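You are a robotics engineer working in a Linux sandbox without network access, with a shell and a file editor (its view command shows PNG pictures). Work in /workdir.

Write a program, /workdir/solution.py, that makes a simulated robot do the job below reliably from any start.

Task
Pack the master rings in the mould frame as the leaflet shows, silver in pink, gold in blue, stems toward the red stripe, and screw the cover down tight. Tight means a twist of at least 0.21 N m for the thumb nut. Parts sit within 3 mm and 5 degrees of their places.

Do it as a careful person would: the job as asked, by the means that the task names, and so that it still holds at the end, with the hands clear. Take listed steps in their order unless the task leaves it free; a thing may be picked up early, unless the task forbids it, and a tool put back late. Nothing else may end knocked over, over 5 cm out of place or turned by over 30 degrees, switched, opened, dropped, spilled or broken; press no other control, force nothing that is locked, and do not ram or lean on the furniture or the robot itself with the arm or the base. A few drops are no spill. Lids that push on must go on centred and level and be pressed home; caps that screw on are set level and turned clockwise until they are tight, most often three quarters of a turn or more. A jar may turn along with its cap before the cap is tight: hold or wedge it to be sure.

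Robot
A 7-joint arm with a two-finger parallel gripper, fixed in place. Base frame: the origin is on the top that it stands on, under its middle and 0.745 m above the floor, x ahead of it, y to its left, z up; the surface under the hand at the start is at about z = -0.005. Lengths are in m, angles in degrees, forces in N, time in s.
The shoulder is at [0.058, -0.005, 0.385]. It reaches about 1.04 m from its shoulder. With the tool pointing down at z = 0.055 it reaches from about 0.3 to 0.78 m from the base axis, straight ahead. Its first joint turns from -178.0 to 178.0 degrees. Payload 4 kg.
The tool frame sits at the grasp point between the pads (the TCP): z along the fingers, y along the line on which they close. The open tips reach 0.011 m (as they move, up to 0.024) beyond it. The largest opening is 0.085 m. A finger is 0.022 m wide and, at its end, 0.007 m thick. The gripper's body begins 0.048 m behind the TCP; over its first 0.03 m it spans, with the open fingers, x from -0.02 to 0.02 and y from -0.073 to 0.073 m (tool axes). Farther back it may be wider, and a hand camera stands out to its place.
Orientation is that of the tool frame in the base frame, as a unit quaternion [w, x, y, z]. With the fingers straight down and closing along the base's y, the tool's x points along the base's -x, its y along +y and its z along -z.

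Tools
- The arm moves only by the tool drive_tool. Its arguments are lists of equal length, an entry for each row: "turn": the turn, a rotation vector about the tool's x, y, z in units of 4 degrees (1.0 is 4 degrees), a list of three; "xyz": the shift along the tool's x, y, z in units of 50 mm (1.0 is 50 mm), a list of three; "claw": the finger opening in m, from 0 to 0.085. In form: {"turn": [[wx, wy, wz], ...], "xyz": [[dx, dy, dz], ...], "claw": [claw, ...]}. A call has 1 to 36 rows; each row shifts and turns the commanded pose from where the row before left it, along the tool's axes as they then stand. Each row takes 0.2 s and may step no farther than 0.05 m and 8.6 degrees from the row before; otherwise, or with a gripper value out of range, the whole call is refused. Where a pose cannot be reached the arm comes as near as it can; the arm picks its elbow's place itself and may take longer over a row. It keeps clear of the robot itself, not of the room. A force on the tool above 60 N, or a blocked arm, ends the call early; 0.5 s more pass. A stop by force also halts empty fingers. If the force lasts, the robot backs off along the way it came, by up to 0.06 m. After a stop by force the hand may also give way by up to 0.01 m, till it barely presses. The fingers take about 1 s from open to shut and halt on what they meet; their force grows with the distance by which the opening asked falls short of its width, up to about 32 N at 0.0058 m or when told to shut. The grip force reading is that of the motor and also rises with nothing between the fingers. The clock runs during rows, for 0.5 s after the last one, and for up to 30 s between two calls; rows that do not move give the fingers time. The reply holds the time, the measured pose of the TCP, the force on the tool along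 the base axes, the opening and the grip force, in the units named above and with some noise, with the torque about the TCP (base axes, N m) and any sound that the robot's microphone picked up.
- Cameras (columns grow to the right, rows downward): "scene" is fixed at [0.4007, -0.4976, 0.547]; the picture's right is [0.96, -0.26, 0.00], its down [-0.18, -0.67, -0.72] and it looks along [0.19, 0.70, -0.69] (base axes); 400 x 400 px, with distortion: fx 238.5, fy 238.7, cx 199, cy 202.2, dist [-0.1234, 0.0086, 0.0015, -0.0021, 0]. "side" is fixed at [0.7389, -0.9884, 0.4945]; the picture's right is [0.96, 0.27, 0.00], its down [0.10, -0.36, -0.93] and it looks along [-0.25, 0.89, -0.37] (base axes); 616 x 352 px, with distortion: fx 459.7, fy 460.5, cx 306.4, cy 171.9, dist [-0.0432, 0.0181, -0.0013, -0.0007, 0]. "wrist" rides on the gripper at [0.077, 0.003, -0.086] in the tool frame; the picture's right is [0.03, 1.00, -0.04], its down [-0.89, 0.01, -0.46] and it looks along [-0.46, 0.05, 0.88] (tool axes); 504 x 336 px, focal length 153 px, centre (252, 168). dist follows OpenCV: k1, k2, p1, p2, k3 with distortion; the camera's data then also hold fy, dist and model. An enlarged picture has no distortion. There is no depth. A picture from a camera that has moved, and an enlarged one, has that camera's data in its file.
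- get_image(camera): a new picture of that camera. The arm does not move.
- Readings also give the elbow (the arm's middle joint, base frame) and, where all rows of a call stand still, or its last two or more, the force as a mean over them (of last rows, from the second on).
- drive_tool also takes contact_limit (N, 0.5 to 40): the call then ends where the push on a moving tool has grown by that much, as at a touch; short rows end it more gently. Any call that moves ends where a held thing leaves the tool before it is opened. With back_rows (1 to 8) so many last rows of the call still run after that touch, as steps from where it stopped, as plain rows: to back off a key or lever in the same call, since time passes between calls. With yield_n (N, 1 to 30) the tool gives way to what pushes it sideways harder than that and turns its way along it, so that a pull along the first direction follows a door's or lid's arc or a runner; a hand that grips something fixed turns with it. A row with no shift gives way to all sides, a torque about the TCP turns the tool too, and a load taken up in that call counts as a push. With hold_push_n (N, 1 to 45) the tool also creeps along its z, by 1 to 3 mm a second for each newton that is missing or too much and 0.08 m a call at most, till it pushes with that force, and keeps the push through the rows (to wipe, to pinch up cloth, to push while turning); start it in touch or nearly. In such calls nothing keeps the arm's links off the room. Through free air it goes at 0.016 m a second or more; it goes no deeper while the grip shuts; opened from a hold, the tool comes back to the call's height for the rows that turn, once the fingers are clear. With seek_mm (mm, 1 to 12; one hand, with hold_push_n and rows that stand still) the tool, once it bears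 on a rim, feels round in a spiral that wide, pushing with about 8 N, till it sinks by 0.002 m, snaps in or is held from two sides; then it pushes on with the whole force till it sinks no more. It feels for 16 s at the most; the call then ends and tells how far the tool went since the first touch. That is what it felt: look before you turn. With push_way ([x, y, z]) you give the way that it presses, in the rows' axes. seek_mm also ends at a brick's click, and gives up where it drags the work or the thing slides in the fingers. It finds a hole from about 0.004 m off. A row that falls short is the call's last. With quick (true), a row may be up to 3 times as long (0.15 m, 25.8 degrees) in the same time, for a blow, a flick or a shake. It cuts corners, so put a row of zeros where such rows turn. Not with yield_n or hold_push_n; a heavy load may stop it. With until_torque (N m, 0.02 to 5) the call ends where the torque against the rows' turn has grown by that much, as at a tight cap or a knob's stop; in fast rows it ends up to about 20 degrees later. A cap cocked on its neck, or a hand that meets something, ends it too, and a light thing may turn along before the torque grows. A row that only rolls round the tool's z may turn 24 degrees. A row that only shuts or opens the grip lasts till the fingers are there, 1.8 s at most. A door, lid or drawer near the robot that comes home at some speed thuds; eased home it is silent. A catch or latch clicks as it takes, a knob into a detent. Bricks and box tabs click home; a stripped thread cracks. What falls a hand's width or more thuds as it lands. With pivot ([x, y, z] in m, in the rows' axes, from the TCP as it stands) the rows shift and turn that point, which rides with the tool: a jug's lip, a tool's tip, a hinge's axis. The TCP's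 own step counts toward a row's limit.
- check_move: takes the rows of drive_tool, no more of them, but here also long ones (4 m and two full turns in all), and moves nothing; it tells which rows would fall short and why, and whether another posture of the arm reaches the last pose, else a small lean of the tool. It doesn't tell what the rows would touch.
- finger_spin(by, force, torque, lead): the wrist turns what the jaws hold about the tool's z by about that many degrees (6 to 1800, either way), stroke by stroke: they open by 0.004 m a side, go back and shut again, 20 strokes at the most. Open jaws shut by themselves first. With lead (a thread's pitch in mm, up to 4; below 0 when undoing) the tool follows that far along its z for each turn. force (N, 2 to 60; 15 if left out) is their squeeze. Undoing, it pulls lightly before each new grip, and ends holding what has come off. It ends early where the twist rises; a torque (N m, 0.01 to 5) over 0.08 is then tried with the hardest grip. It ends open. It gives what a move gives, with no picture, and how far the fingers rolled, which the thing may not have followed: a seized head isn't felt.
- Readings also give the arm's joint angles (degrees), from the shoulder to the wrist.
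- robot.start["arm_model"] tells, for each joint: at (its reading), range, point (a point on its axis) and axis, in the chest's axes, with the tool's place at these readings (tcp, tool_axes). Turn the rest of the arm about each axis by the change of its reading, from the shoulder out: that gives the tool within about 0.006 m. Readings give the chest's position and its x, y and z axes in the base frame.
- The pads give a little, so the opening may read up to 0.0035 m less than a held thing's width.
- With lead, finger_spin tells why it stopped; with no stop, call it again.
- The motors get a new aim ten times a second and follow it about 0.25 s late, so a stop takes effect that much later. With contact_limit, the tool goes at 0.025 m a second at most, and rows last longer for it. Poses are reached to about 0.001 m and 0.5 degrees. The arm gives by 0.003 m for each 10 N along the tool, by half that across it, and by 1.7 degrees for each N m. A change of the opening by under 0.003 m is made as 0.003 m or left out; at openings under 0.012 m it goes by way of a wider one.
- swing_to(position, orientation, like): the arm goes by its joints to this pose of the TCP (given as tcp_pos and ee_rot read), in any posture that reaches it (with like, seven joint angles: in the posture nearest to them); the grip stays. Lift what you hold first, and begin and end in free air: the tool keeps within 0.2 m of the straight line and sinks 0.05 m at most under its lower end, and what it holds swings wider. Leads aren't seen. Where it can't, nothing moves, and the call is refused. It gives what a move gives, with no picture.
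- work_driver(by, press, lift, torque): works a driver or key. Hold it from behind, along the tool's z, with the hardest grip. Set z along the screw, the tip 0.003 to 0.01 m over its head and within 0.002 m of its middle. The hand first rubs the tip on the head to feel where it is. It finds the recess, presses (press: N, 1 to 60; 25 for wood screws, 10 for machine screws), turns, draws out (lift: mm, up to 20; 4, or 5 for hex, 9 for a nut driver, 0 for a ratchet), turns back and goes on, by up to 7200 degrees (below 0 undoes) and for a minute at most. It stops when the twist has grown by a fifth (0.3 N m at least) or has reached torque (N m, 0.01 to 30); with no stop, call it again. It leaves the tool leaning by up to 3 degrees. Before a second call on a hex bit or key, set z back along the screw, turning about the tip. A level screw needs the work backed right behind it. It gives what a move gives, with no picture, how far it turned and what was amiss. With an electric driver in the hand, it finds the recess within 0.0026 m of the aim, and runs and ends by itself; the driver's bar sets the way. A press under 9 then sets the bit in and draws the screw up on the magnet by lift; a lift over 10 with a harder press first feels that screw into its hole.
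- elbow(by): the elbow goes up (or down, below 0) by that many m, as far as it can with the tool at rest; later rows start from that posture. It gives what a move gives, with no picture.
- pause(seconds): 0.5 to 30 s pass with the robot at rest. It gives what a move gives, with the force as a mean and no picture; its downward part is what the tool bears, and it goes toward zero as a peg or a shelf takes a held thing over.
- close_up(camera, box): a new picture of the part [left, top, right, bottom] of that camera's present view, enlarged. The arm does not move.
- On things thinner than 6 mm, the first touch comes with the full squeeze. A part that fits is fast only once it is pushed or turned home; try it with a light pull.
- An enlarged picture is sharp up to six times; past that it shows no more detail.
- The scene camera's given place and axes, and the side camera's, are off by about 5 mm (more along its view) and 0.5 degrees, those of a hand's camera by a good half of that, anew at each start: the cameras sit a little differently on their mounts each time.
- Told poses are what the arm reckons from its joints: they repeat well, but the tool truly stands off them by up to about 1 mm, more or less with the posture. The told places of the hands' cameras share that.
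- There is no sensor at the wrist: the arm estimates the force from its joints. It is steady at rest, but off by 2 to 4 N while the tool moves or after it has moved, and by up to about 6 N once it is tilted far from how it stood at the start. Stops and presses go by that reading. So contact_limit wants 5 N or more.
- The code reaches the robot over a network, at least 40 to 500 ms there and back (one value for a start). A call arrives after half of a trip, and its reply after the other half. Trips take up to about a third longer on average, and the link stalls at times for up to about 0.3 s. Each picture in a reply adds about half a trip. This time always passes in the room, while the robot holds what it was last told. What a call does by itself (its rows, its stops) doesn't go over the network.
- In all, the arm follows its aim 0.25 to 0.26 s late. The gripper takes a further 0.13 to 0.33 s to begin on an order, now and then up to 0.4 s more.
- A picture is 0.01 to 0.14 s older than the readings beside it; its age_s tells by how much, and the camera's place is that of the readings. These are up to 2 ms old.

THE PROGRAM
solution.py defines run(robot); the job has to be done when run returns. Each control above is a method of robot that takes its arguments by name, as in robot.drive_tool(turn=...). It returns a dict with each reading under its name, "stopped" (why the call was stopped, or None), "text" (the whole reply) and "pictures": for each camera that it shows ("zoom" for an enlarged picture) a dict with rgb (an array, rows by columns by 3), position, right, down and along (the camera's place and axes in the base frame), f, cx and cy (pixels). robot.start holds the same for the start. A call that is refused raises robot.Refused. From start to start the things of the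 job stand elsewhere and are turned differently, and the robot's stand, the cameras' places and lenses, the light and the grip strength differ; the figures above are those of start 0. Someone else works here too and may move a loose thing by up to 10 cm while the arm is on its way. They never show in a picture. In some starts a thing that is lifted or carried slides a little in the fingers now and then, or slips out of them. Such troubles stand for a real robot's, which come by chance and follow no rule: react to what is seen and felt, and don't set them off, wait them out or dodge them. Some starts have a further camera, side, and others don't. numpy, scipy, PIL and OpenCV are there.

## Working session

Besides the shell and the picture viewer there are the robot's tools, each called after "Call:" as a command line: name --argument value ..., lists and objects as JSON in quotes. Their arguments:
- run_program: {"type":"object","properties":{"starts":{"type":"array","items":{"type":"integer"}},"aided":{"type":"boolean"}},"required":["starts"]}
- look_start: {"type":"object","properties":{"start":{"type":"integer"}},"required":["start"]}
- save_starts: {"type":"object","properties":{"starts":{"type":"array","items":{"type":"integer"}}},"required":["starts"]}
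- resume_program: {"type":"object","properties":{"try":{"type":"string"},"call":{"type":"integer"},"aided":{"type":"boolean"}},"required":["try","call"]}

Start 0 reads:
time: 0.0
tcp_pos: [0.5358, 0.0928, 0.3344]
ee_rot: [0.001, 0.0, 1.0, 0.001]
ft_force: [0.1, 0.0, 0.2]
moment: [0.01, 0.01, -0.01]
finger_gap: 0.0852
finger_force: 0.0
joint angles: [-21.0, 38.5, -56.9, 83.1, 32.6, 75.8, 142.0]
elbow: [0.298, -0.1, 0.7168]
chest position: [-0.0001, -0.0001, 0.3849]
chest axes: [[1.0, -0.0004, 0.0], [0.0004, 1.0, 0.0], [0.0, 0.0, 1.0]]
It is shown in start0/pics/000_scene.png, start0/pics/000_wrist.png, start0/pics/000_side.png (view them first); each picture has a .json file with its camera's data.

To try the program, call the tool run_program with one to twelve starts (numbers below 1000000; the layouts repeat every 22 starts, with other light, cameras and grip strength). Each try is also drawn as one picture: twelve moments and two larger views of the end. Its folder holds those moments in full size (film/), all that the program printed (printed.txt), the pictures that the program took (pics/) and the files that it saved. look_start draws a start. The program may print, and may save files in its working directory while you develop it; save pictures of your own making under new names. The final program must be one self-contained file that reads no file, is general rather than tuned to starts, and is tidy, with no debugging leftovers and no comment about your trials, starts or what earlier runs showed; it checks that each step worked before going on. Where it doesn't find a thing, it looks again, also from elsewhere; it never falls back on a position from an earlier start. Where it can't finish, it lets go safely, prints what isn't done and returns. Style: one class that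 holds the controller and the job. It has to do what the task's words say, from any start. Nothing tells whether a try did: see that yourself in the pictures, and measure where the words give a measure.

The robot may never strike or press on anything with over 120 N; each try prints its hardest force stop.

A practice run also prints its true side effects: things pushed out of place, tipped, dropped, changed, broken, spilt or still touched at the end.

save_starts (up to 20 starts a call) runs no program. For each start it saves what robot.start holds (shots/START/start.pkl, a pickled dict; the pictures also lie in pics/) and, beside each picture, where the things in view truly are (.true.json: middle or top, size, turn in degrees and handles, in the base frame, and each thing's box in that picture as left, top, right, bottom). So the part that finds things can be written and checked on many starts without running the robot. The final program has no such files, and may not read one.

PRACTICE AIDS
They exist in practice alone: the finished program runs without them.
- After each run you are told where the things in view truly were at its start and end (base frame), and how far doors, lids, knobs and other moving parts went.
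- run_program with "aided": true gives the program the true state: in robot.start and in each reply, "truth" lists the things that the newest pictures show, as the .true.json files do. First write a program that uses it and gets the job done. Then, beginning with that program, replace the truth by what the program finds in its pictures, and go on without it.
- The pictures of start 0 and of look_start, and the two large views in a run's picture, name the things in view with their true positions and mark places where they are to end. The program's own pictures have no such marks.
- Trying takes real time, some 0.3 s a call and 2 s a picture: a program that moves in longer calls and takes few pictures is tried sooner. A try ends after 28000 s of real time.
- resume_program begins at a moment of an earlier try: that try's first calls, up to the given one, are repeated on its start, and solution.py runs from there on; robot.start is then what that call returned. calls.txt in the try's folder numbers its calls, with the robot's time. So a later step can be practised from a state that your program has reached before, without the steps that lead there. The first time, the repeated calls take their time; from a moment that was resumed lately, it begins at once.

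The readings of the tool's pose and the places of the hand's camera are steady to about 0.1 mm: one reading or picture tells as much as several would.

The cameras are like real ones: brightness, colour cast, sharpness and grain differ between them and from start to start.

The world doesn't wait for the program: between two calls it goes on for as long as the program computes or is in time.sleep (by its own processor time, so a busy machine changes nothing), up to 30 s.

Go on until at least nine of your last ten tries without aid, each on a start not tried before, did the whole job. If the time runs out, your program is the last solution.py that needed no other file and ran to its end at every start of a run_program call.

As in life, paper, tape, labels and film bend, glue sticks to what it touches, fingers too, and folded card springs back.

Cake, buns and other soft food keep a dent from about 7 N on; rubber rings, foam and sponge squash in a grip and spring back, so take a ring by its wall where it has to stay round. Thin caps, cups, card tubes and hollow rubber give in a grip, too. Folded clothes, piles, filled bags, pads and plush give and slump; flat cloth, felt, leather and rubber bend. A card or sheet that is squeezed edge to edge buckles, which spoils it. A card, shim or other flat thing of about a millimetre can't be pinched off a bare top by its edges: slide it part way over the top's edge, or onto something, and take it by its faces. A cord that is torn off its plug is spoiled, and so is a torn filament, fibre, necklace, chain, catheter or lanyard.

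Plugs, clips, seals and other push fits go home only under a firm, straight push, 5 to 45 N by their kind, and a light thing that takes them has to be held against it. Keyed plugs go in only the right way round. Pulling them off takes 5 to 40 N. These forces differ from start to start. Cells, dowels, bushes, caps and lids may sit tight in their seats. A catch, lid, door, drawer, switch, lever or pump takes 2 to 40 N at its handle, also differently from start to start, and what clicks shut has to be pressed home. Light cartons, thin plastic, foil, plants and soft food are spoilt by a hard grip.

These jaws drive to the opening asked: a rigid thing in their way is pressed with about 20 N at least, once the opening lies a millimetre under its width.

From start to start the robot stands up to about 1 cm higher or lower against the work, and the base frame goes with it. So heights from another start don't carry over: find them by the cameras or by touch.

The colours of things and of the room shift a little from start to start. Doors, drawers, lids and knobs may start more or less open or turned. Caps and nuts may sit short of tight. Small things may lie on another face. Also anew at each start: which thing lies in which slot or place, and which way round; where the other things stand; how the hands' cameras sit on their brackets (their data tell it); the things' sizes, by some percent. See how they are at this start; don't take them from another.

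```bash
cd /workdir; ls -laR . | head -50; cat start0/pics/*.json; nproc; python3 -c "import cv2, numpy, scipy; print(cv2.__version__, numpy.__version__, scipy.__version__)"; python3 --version
```

```text
.:
total 16
drwxr-xr-x  4 agent agent 4096 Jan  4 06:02 .
drwxr-xr-x 22 root  root  4096 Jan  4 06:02 ..
drwxr-xr-x  2 agent agent 4096 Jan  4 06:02 pics
drwxr-xr-x  3 agent agent 4096 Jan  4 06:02 start0

./pics:
total 8
drwxr-xr-x 2 agent agent 4096 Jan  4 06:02 .
drwxr-xr-x 4 agent agent 4096 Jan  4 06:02 ..

./start0:
total 12
drwxr-xr-x 3 agent agent 4096 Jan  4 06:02 .
drwxr-xr-x 4 agent agent 4096 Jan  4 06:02 ..
drwxr-xr-x 2 agent agent 4096 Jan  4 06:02 pics

./start0/pics:
total 836
drwxr-xr-x 2 agent agent   4096 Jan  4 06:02 .
drwxr-xr-x 3 agent agent   4096 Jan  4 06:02 ..
-rw-r--r-- 1 agent agent    276 Jan  1  1970 000_scene.json
-rw-r--r-- 1 agent agent 243474 Jan  1  1970 000_scene.png
-rw-r--r-- 1 agent agent    277 Jan  1  1970 000_side.json
-rw-r--r-- 1 agent agent 302259 Jan  1  1970 000_side.png
-rw-r--r-- 1 agent agent    198 Jan  1  1970 000_wrist.json
-rw-r--r-- 1 agent agent 284285 Jan  1  1970 000_wrist.png
{"position": [0.4007, -0.4976, 0.547], "right": [0.965, -0.2621, 0.0], "down": [-0.1806, -0.6651, -0.7246], "along": [0.1899, 0.6993, -0.6892], "f": 238.5, "cx": 199.0, "cy": 202.2, "fy": 238.7, "dist": [-0.1234, 0.0086, 0.0015, -0.0021, 0], "model": "radial", "age_s": 0.042}{"position": [0.7389, -0.9884, 0.4945], "right": [0.963, 0.2693, 0.0], "down": [0.1006, -0.3596, -0.9277], "along": [-0.2499, 0.8934, -0.3734], "f": 459.7, "cx": 306.4, "cy": 171.9, "fy": 460.5, "dist": [-0.0432, 0.0181, -0.0013, -0.0007, 0], "model": "radial", "age_s": 0.048}{"position": [0.4579, 0.0958, 0.4203], "right": [-0.0272, 0.9987, 0.0443], "down": [0.8854, 0.0035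, 0.4649], "along": [0.4642, 0.0519, -0.8842], "f": 152.6, "cx": 252.0, "cy": 168.0, "age_s": 0.049}2
4.12.0 2.3.5 1.16.1
Python 3.13.15
```

View /workdir/start0/pics/000_scene.png

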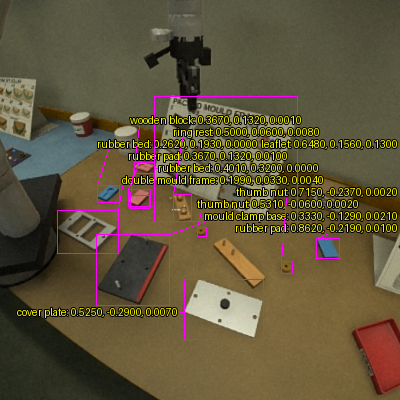

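View /workdir/start0/pics/000_wrist.png

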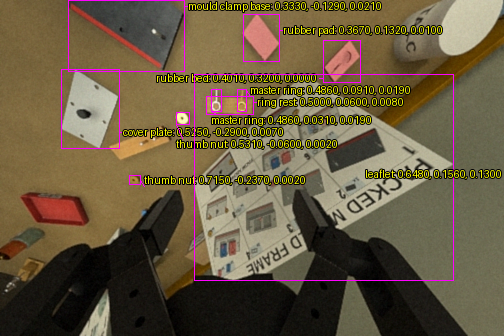

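View /workdir/start0/pics/000_side.png

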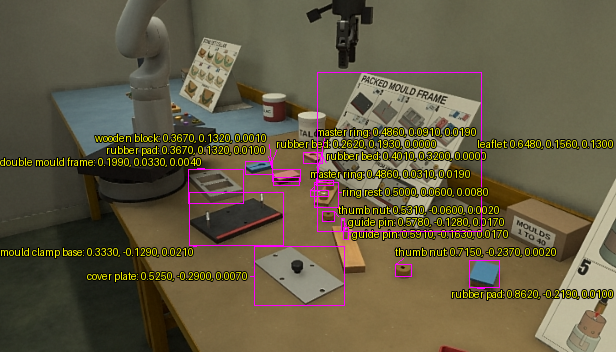

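Call:
save_starts --starts '[0,1,2,3,4,5,6,7,8,9,10,11,12,13,14,15,16,17,18,19]'

```text
shots/0: start.pkl, pics/000_scene.true.json, pics/000_wrist.true.json, pics/000_side.true.json
shots/1: start.pkl, pics/000_scene.true.json, pics/000_wrist.true.json, pics/000_side.true.json
shots/2: start.pkl, pics/000_scene.true.json, pics/000_wrist.true.json, pics/000_side.true.json
shots/3: start.pkl, pics/000_scene.true.json, pics/000_wrist.true.json, pics/000_side.true.json
shots/4: start.pkl, pics/000_scene.true.json, pics/000_wrist.true.json, pics/000_side.true.json
shots/5: start.pkl, pics/000_scene.true.json, pics/000_wrist.true.json, pics/000_side.true.json
shots/6: start.pkl, pics/000_scene.true.json, pics/000_wrist.true.json, pics/000_side.true.json
shots/7: start.pkl, pics/000_scene.true.json, pics/000_wrist.true.json, pics/000_side.true.json
shots/8: start.pkl, pics/000_scene.true.json, pics/000_wrist.true.json, pics/000_side.true.json
shots/9: start.pkl, pics/000_scene.true.json, pics/000_wrist.true.json, pics/000_side.true.json
shots/10: start.pkl, pics/000_scene.true.json, pics/000_wrist.true.json, pics/000_side.true.json
shots/11: start.pkl, pics/000_scene.true.json, pics/000_wrist.true.json, pics/000_side.true.json
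shots/12: start.pkl, pics/000_scene.true.json, pics/000_wrist.true.json, pics/000_side.true.json
shots/13: start.pkl, pics/000_scene.true.json, pics/000_wrist.true.json, pics/000_side.true.json
shots/14: start.pkl, pics/000_scene.true.json, pics/000_wrist.true.json, pics/000_side.true.json
shots/15: start.pkl, pics/000_scene.true.json, pics/000_wrist.true.json, pics/000_side.true.json
shots/16: start.pkl, pics/000_scene.true.json, pics/000_wrist.true.json, pics/000_side.true.json
shots/17: start.pkl, pics/000_scene.true.json, pics/000_wrist.true.json, pics/000_side.true.json
shots/18: start.pkl, pics/000_scene.true.json, pics/000_wrist.true.json, pics/000_side.true.json
shots/19: start.pkl, pics/000_scene.true.json, pics/000_wrist.true.json, pics/000_side.true.json
```

```bash
cd /workdir; ls -R shots | head -40; for f in shots/0/pics/*.true.json; do echo $f; python3 -m json.tool --compact $f; done; python3 -c "
import pickle
d=pickle.load(open('shots/0/start.pkl','rb'))
for k,v in d.items():
    if k=='pictures':
        for c,p in v.items(): print(c,{a:(b.shape if a=='rgb' else b) for a,b in p.items()})
    else: print(k,':',v)
"
```

```text
shots:
0
1
10
11
12
13
14
15
16
17
18
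19
2
3
4
5
6
7
8
9

shots/0:
pics
start.pkl

shots/0/pics:
000_scene.json
000_scene.png
000_scene.true.json
000_side.json
000_side.png
000_side.true.json
000_wrist.json
000_wrist.png
000_wrist.true.json

shots/1:
pics
start.pkl
shots/0/pics/000_scene.true.json
{"time_s":0.0,"things":[{"name":"mould clamp base","centre":[0.333,-0.129,0.021],"size":[0.177,0.116,0.052],"yaw":57.0,"tilt":0,"foot_top_z":[-0.005,0.047],"box":[96,234,169,305]},{"name":"double mould frame","centre":[0.199,0.033,0.004],"size":[0.164,0.089,0.018],"yaw":-42.0,"tilt":0,"foot_top_z":[-0.005,0.012],"box":[57,210,118,253]},{"name":"cover plate","centre":[0.525,-0.29,0.007],"size":[0.164,0.089,0.025],"yaw":144.0,"tilt":0,"foot_top_z":[-0.005,0.02],"box":[184,279,263,339]},{"name":"guide pin","centre":[0.578,-0.128,0.017],"size":[0.007,0.007,0.037],"yaw":161.0,"tilt":0,"foot_top_z":[-0.002,0.036]},{"name":"rubber bed","centre":[0.401,0.32,0.0],"size":[0.043,0.067,0.011],"yaw":49.0,"tilt":0,"foot_top_z":[-0.005,0.006],"box":[134,162,154,173]},{"name":"master ring","centre":[0.486,0.031,0.019],"size":[0.021,0.048,0.006],"yaw":-97.0,"tilt":0,"foot_top_z":[0.016,0.022]},{"name":"rubber pad","centre":[0.367,0.132,0.01],"size":[0.043,0.067,0.006],"yaw":-42.0,"tilt":0,"foot_top_z":[0.007,0.014],"box":[128,189,150,206]},{"name":"guide pin","centre":[0.591,-0.163,0.017],"size":[0.007,0.007,0.037],"yaw":65.0,"tilt":0,"foot_top_z":[-0.002,0.036]},{"name":"rubber bed","centre":[0.262,0.193,0.0],"size":[0.043,0.067,0.011],"yaw":-40.0,"tilt":0,"foot_top_z":[-0.005,0.006],"box":[97,185,119,202]},{"name":"master ring","centre":[0.486,0.091,0.019],"size":[0.021,0.048,0.006],"yaw":-91.0,"tilt":0,"foot_top_z":[0.016,0.022]},{"name":"rubber pad","centre":[0.862,-0.219,0.01],"size":[0.043,0.067,0.006],"yaw":-15.0,"tilt":0,"foot_top_z":[0.007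,0.014],"box":[316,238,339,258]},{"name":"thumb nut","centre":[0.531,-0.06,0.002],"size":[0.027,0.027,0.014],"yaw":24.0,"tilt":0,"foot_top_z":[-0.005,0.009],"box":[197,227,206,236]},{"name":"thumb nut","centre":[0.715,-0.237,0.002],"size":[0.027,0.027,0.014],"yaw":33.0,"tilt":0,"foot_top_z":[-0.005,0.009],"box":[281,261,292,273]},{"name":"leaflet","centre":[0.648,0.156,0.13],"size":[0.428,0.196,0.27],"yaw":-44.0,"tilt":0,"foot_top_z":[-0.005,0.265],"box":[154,96,297,221]},{"name":"ring rest","centre":[0.5,0.06,0.008],"size":[0.115,0.037,0.026],"yaw":-91.0,"tilt":0,"foot_top_z":[-0.005,0.02],"box":[173,194,191,221]},{"name":"wooden block","centre":[0.367,0.132,0.001],"size":[0.033,0.062,0.013],"yaw":-42.0,"tilt":0,"foot_top_z":[-0.005,0.007],"box":[130,195,149,208]}]}
shots/0/pics/000_side.true.json
{"time_s":0.0,"things":[{"name":"mould clamp base","centre":[0.333,-0.129,0.021],"size":[0.177,0.116,0.052],"yaw":57.0,"tilt":0,"foot_top_z":[-0.005,0.047],"box":[189,192,283,245]},{"name":"double mould frame","centre":[0.199,0.033,0.004],"size":[0.164,0.089,0.018],"yaw":-42.0,"tilt":0,"foot_top_z":[-0.005,0.012],"box":[188,169,243,203]},{"name":"cover plate","centre":[0.525,-0.29,0.007],"size":[0.164,0.089,0.025],"yaw":144.0,"tilt":0,"foot_top_z":[-0.005,0.02],"box":[254,246,344,305]},{"name":"guide pin","centre":[0.578,-0.128,0.017],"size":[0.007,0.007,0.037],"yaw":161.0,"tilt":0,"foot_top_z":[-0.002,0.036],"box":[341,218,344,231]},{"name":"rubber bed","centre":[0.401,0.32,0.0],"size":[0.043,0.067,0.011],"yaw":49.0,"tilt":0,"foot_top_z":[-0.005,0.006],"box":[303,152,322,163]},{"name":"master ring","centre":[0.486,0.031,0.019],"size":[0.021,0.048,0.006],"yaw":-97.0,"tilt":0,"foot_top_z":[0.016,0.022],"box":[310,190,328,196]},{"name":"rubber pad","centre":[0.367,0.132,0.01],"size":[0.043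,0.067,0.006],"yaw":-42.0,"tilt":0,"foot_top_z":[0.007,0.014],"box":[272,169,300,181]},{"name":"guide pin","centre":[0.591,-0.163,0.017],"size":[0.007,0.007,0.037],"yaw":65.0,"tilt":0,"foot_top_z":[-0.002,0.036],"box":[343,227,348,239]},{"name":"rubber bed","centre":[0.262,0.193,0.0],"size":[0.043,0.067,0.011],"yaw":-40.0,"tilt":0,"foot_top_z":[-0.005,0.006],"box":[245,161,272,174]},{"name":"master ring","centre":[0.486,0.091,0.019],"size":[0.021,0.048,0.006],"yaw":-91.0,"tilt":0,"foot_top_z":[0.016,0.022],"box":[316,180,333,185]},{"name":"rubber pad","centre":[0.862,-0.219,0.01],"size":[0.043,0.067,0.006],"yaw":-15.0,"tilt":0,"foot_top_z":[0.007,0.014],"box":[469,260,499,287]},{"name":"thumb nut","centre":[0.531,-0.06,0.002],"size":[0.027,0.027,0.014],"yaw":24.0,"tilt":0,"foot_top_z":[-0.005,0.009],"box":[322,211,334,221]},{"name":"thumb nut","centre":[0.715,-0.237,0.002],"size":[0.027,0.027,0.014],"yaw":33.0,"tilt":0,"foot_top_z":[-0.005,0.009],"box":[395,264,411,276]},{"name":"leaflet","centre":[0.648,0.156,0.13],"size":[0.428,0.196,0.27],"yaw":-44.0,"tilt":0,"foot_top_z":[-0.005,0.265],"box":[317,72,481,231]},{"name":"ring rest","centre":[0.5,0.06,0.008],"size":[0.115,0.037,0.026],"yaw":-91.0,"tilt":0,"foot_top_z":[-0.005,0.02],"box":[314,182,338,207]},{"name":"wooden block","centre":[0.367,0.132,0.001],"size":[0.033,0.062,0.013],"yaw":-42.0,"tilt":0,"foot_top_z":[-0.005,0.007],"box":[273,177,299,185]}]}
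shots/0/pics/000_wrist.true.json
{"time_s":0.0,"things":[{"name":"mould clamp base","centre":[0.333,-0.129,0.021],"size":[0.177,0.116,0.052],"yaw":57.0,"tilt":0,"foot_top_z":[-0.005,0.047],"box":[68,0,184,71]},{"name":"double mould frame","centre":[0.199,0.033,0.004],"size":[0.164,0.089,0.018],"yaw":-42.0,"tilt":0,"foot_top_z":[-0.005,0.012]},{"name":"cover plate","centre":[0.525,-0.29,0.007],"size":[0.164,0.089,0.025],"yaw":144.0,"tilt":0,"foot_top_z":[-0.005,0.02],"box":[61,69,119,148]},{"name":"guide pin","centre":[0.578,-0.128,0.017],"size":[0.007,0.007,0.037],"yaw":161.0,"tilt":0,"foot_top_z":[-0.002,0.036]},{"name":"rubber bed","centre":[0.401,0.32,0.0],"size":[0.043,0.067,0.011],"yaw":49.0,"tilt":0,"foot_top_z":[-0.005,0.006],"box":[323,40,360,82]},{"name":"master ring","centre":[0.486,0.031,0.019],"size":[0.021,0.048,0.006],"yaw":-97.0,"tilt":0,"foot_top_z":[0.016,0.022],"box":[211,89,221,111]},{"name":"rubber pad","centre":[0.367,0.132,0.01],"size":[0.043,0.067,0.006],"yaw":-42.0,"tilt":0,"foot_top_z":[0.007,0.014],"box":[243,14,279,61]},{"name":"guide pin","centre":[0.591,-0.163,0.017],"size":[0.007,0.007,0.037],"yaw":65.0,"tilt":0,"foot_top_z":[-0.002,0.036]},{"name":"rubber bed","centre":[0.262,0.193,0.0],"size":[0.043,0.067,0.011],"yaw":-40.0,"tilt":0,"foot_top_z":[-0.005,0.006]},{"name":"master ring","centre":[0.486,0.091,0.019],"size":[0.021,0.048,0.006],"yaw":-91.0,"tilt":0,"foot_top_z":[0.016,0.022],"box":[237,89,246,111]},{"name":"rubber pad","centre":[0.862,-0.219,0.01],"size":[0.043,0.067,0.006],"yaw":-15.0,"tilt":0,"foot_top_z":[0.007,0.014]},{"name":"thumb nut","centre":[0.531,-0.06,0.002],"size":[0.027,0.027,0.014],"yaw":24.0,"tilt":0,"foot_top_z":[-0.005,0.009],"box":[176,112,189,124]},{"name":"thumb nut","centre":[0.715,-0.237,0.002],"size":[0.027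,0.027,0.014],"yaw":33.0,"tilt":0,"foot_top_z":[-0.005,0.009],"box":[129,175,140,184]},{"name":"leaflet","centre":[0.648,0.156,0.13],"size":[0.428,0.196,0.27],"yaw":-44.0,"tilt":0,"foot_top_z":[-0.005,0.265],"box":[194,74,453,280]},{"name":"ring rest","centre":[0.5,0.06,0.008],"size":[0.115,0.037,0.026],"yaw":-91.0,"tilt":0,"foot_top_z":[-0.005,0.02],"box":[206,96,253,114]},{"name":"wooden block","centre":[0.367,0.132,0.001],"size":[0.033,0.062,0.013],"yaw":-42.0,"tilt":0,"foot_top_z":[-0.005,0.007]}]}
stopped : None
text : time: 0.0
tcp_pos: [0.5358, 0.0928, 0.3344]
ee_rot: [0.001, 0.0, 1.0, 0.001]
ft_force: [0.1, 0.0, 0.2]
moment: [0.01, 0.01, -0.01]
finger_gap: 0.0852
finger_force: 0.0
joint angles: [-21.0, 38.5, -56.9, 83.1, 32.6, 75.8, 142.0]
elbow: [0.298, -0.1, 0.7168]
chest position: [-0.0001, -0.0001, 0.3849]
chest axes: [[1.0, -0.0004, 0.0], [0.0004, 1.0, 0.0], [0.0, 0.0, 1.0]]
time : 0.0
tcp_pos : [0.5358, 0.0928, 0.3344]
ee_rot : [0.001, 0.0, 1.0, 0.001]
ft_force : [0.1, 0.0, 0.2]
moment : [0.01, 0.01, -0.01]
finger_gap : 0.0852
finger_force : 0.0
joint angles : [-21.0, 38.5, -56.9, 83.1, 32.6, 75.8, 142.0]
elbow : [0.298, -0.1, 0.7168]
chest position : [-0.0001, -0.0001, 0.3849]
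chest axes : [[1.0, -0.0004, 0.0], [0.0004, 1.0, 0.0], [0.0, 0.0, 1.0]]
scene {'position': array([ 0.4007, -0.4976,  0.547 ]), 'right': array([ 0.965 , -0.2621,  0.    ]), 'down': array([-0.1806, -0.6651, -0.7246]), 'along': array([ 0.1899,  0.6993, -0.6892]), 'f': 238.5, 'cx': 199.0, 'cy': 202.2, 'fy': 238.7, 'dist': array([-0.1234,  0.0086,  0.0015, -0.0021,  0.    ]), 'model': 'radial', 'age_s': 0.042, 'rgb': (400, 400, 3)}
wrist {'position': array([0.4579, 0.0958, 0.4203]), 'right': array([-0.0272,  0.9987,  0.0443]), 'down': array([0.8854, 0.0035, 0.4649]), 'along': array([ 0.4642,  0.0519, -0.8842]), 'f': 152.6, 'cx': 252.0, 'cy': 168.0, 'age_s': 0.049, 'rgb': (336, 504, 3)}
side {'position': array([ 0.7389, -0.9884,  0.4945]), 'right': array([0.963 , 0.2693, 0.    ]), 'down': array([ 0.1006, -0.3596, -0.9277]), 'along': array([-0.2499,  0.8934, -0.3734]), 'f': 459.7, 'cx': 306.4, 'cy': 171.9, 'fy': 460.5, 'dist': array([-0.0432,  0.0181, -0.0013, -0.0007,  0.    ]), 'model': 'radial', 'age_s': 0.048, 'rgb': (352, 616, 3)}
arm_model : {'at': [-21.01, 38.53, -56.89, 83.07, 32.56, 75.8, 141.98], 'range': [[-175.0, 175.0], [-126.0, 126.0], [-175.0, 175.0], [2.0, 145.0], [-175.0, 175.0], [-117.0, 117.0], [-175.0, 175.0]], 'point': [[0.06, 0.0, -0.1283], [0.0581, -0.005, 0.0], [0.1781, -0.058, 0.1646], [0.2978, -0.1002, 0.3325], [0.4544, 0.029, 0.2851], [0.5353, 0.0924, 0.2594], [0.5355, 0.0927, 0.0919]], 'axis': [[0.0, 0.0, 1.0], [0.3585, 0.9335, 0.0], [-0.5815, 0.2233, -0.7823], [-0.4159, 0.7449, 0.5217], [-0.7643, -0.5971, 0.2433], [-0.6157, 0.788, -0.0003], [-0.0017, -0.001, 1.0]], 'slides': [False, False, False, False, False, False, False], 'tcp': [0.5357, 0.0929, -0.0501], 'tool_axes': [[-1.0, 0.0002, -0.0017], [0.0002, 1.0, 0.001], [0.0017, 0.001, -1.0]]}
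```

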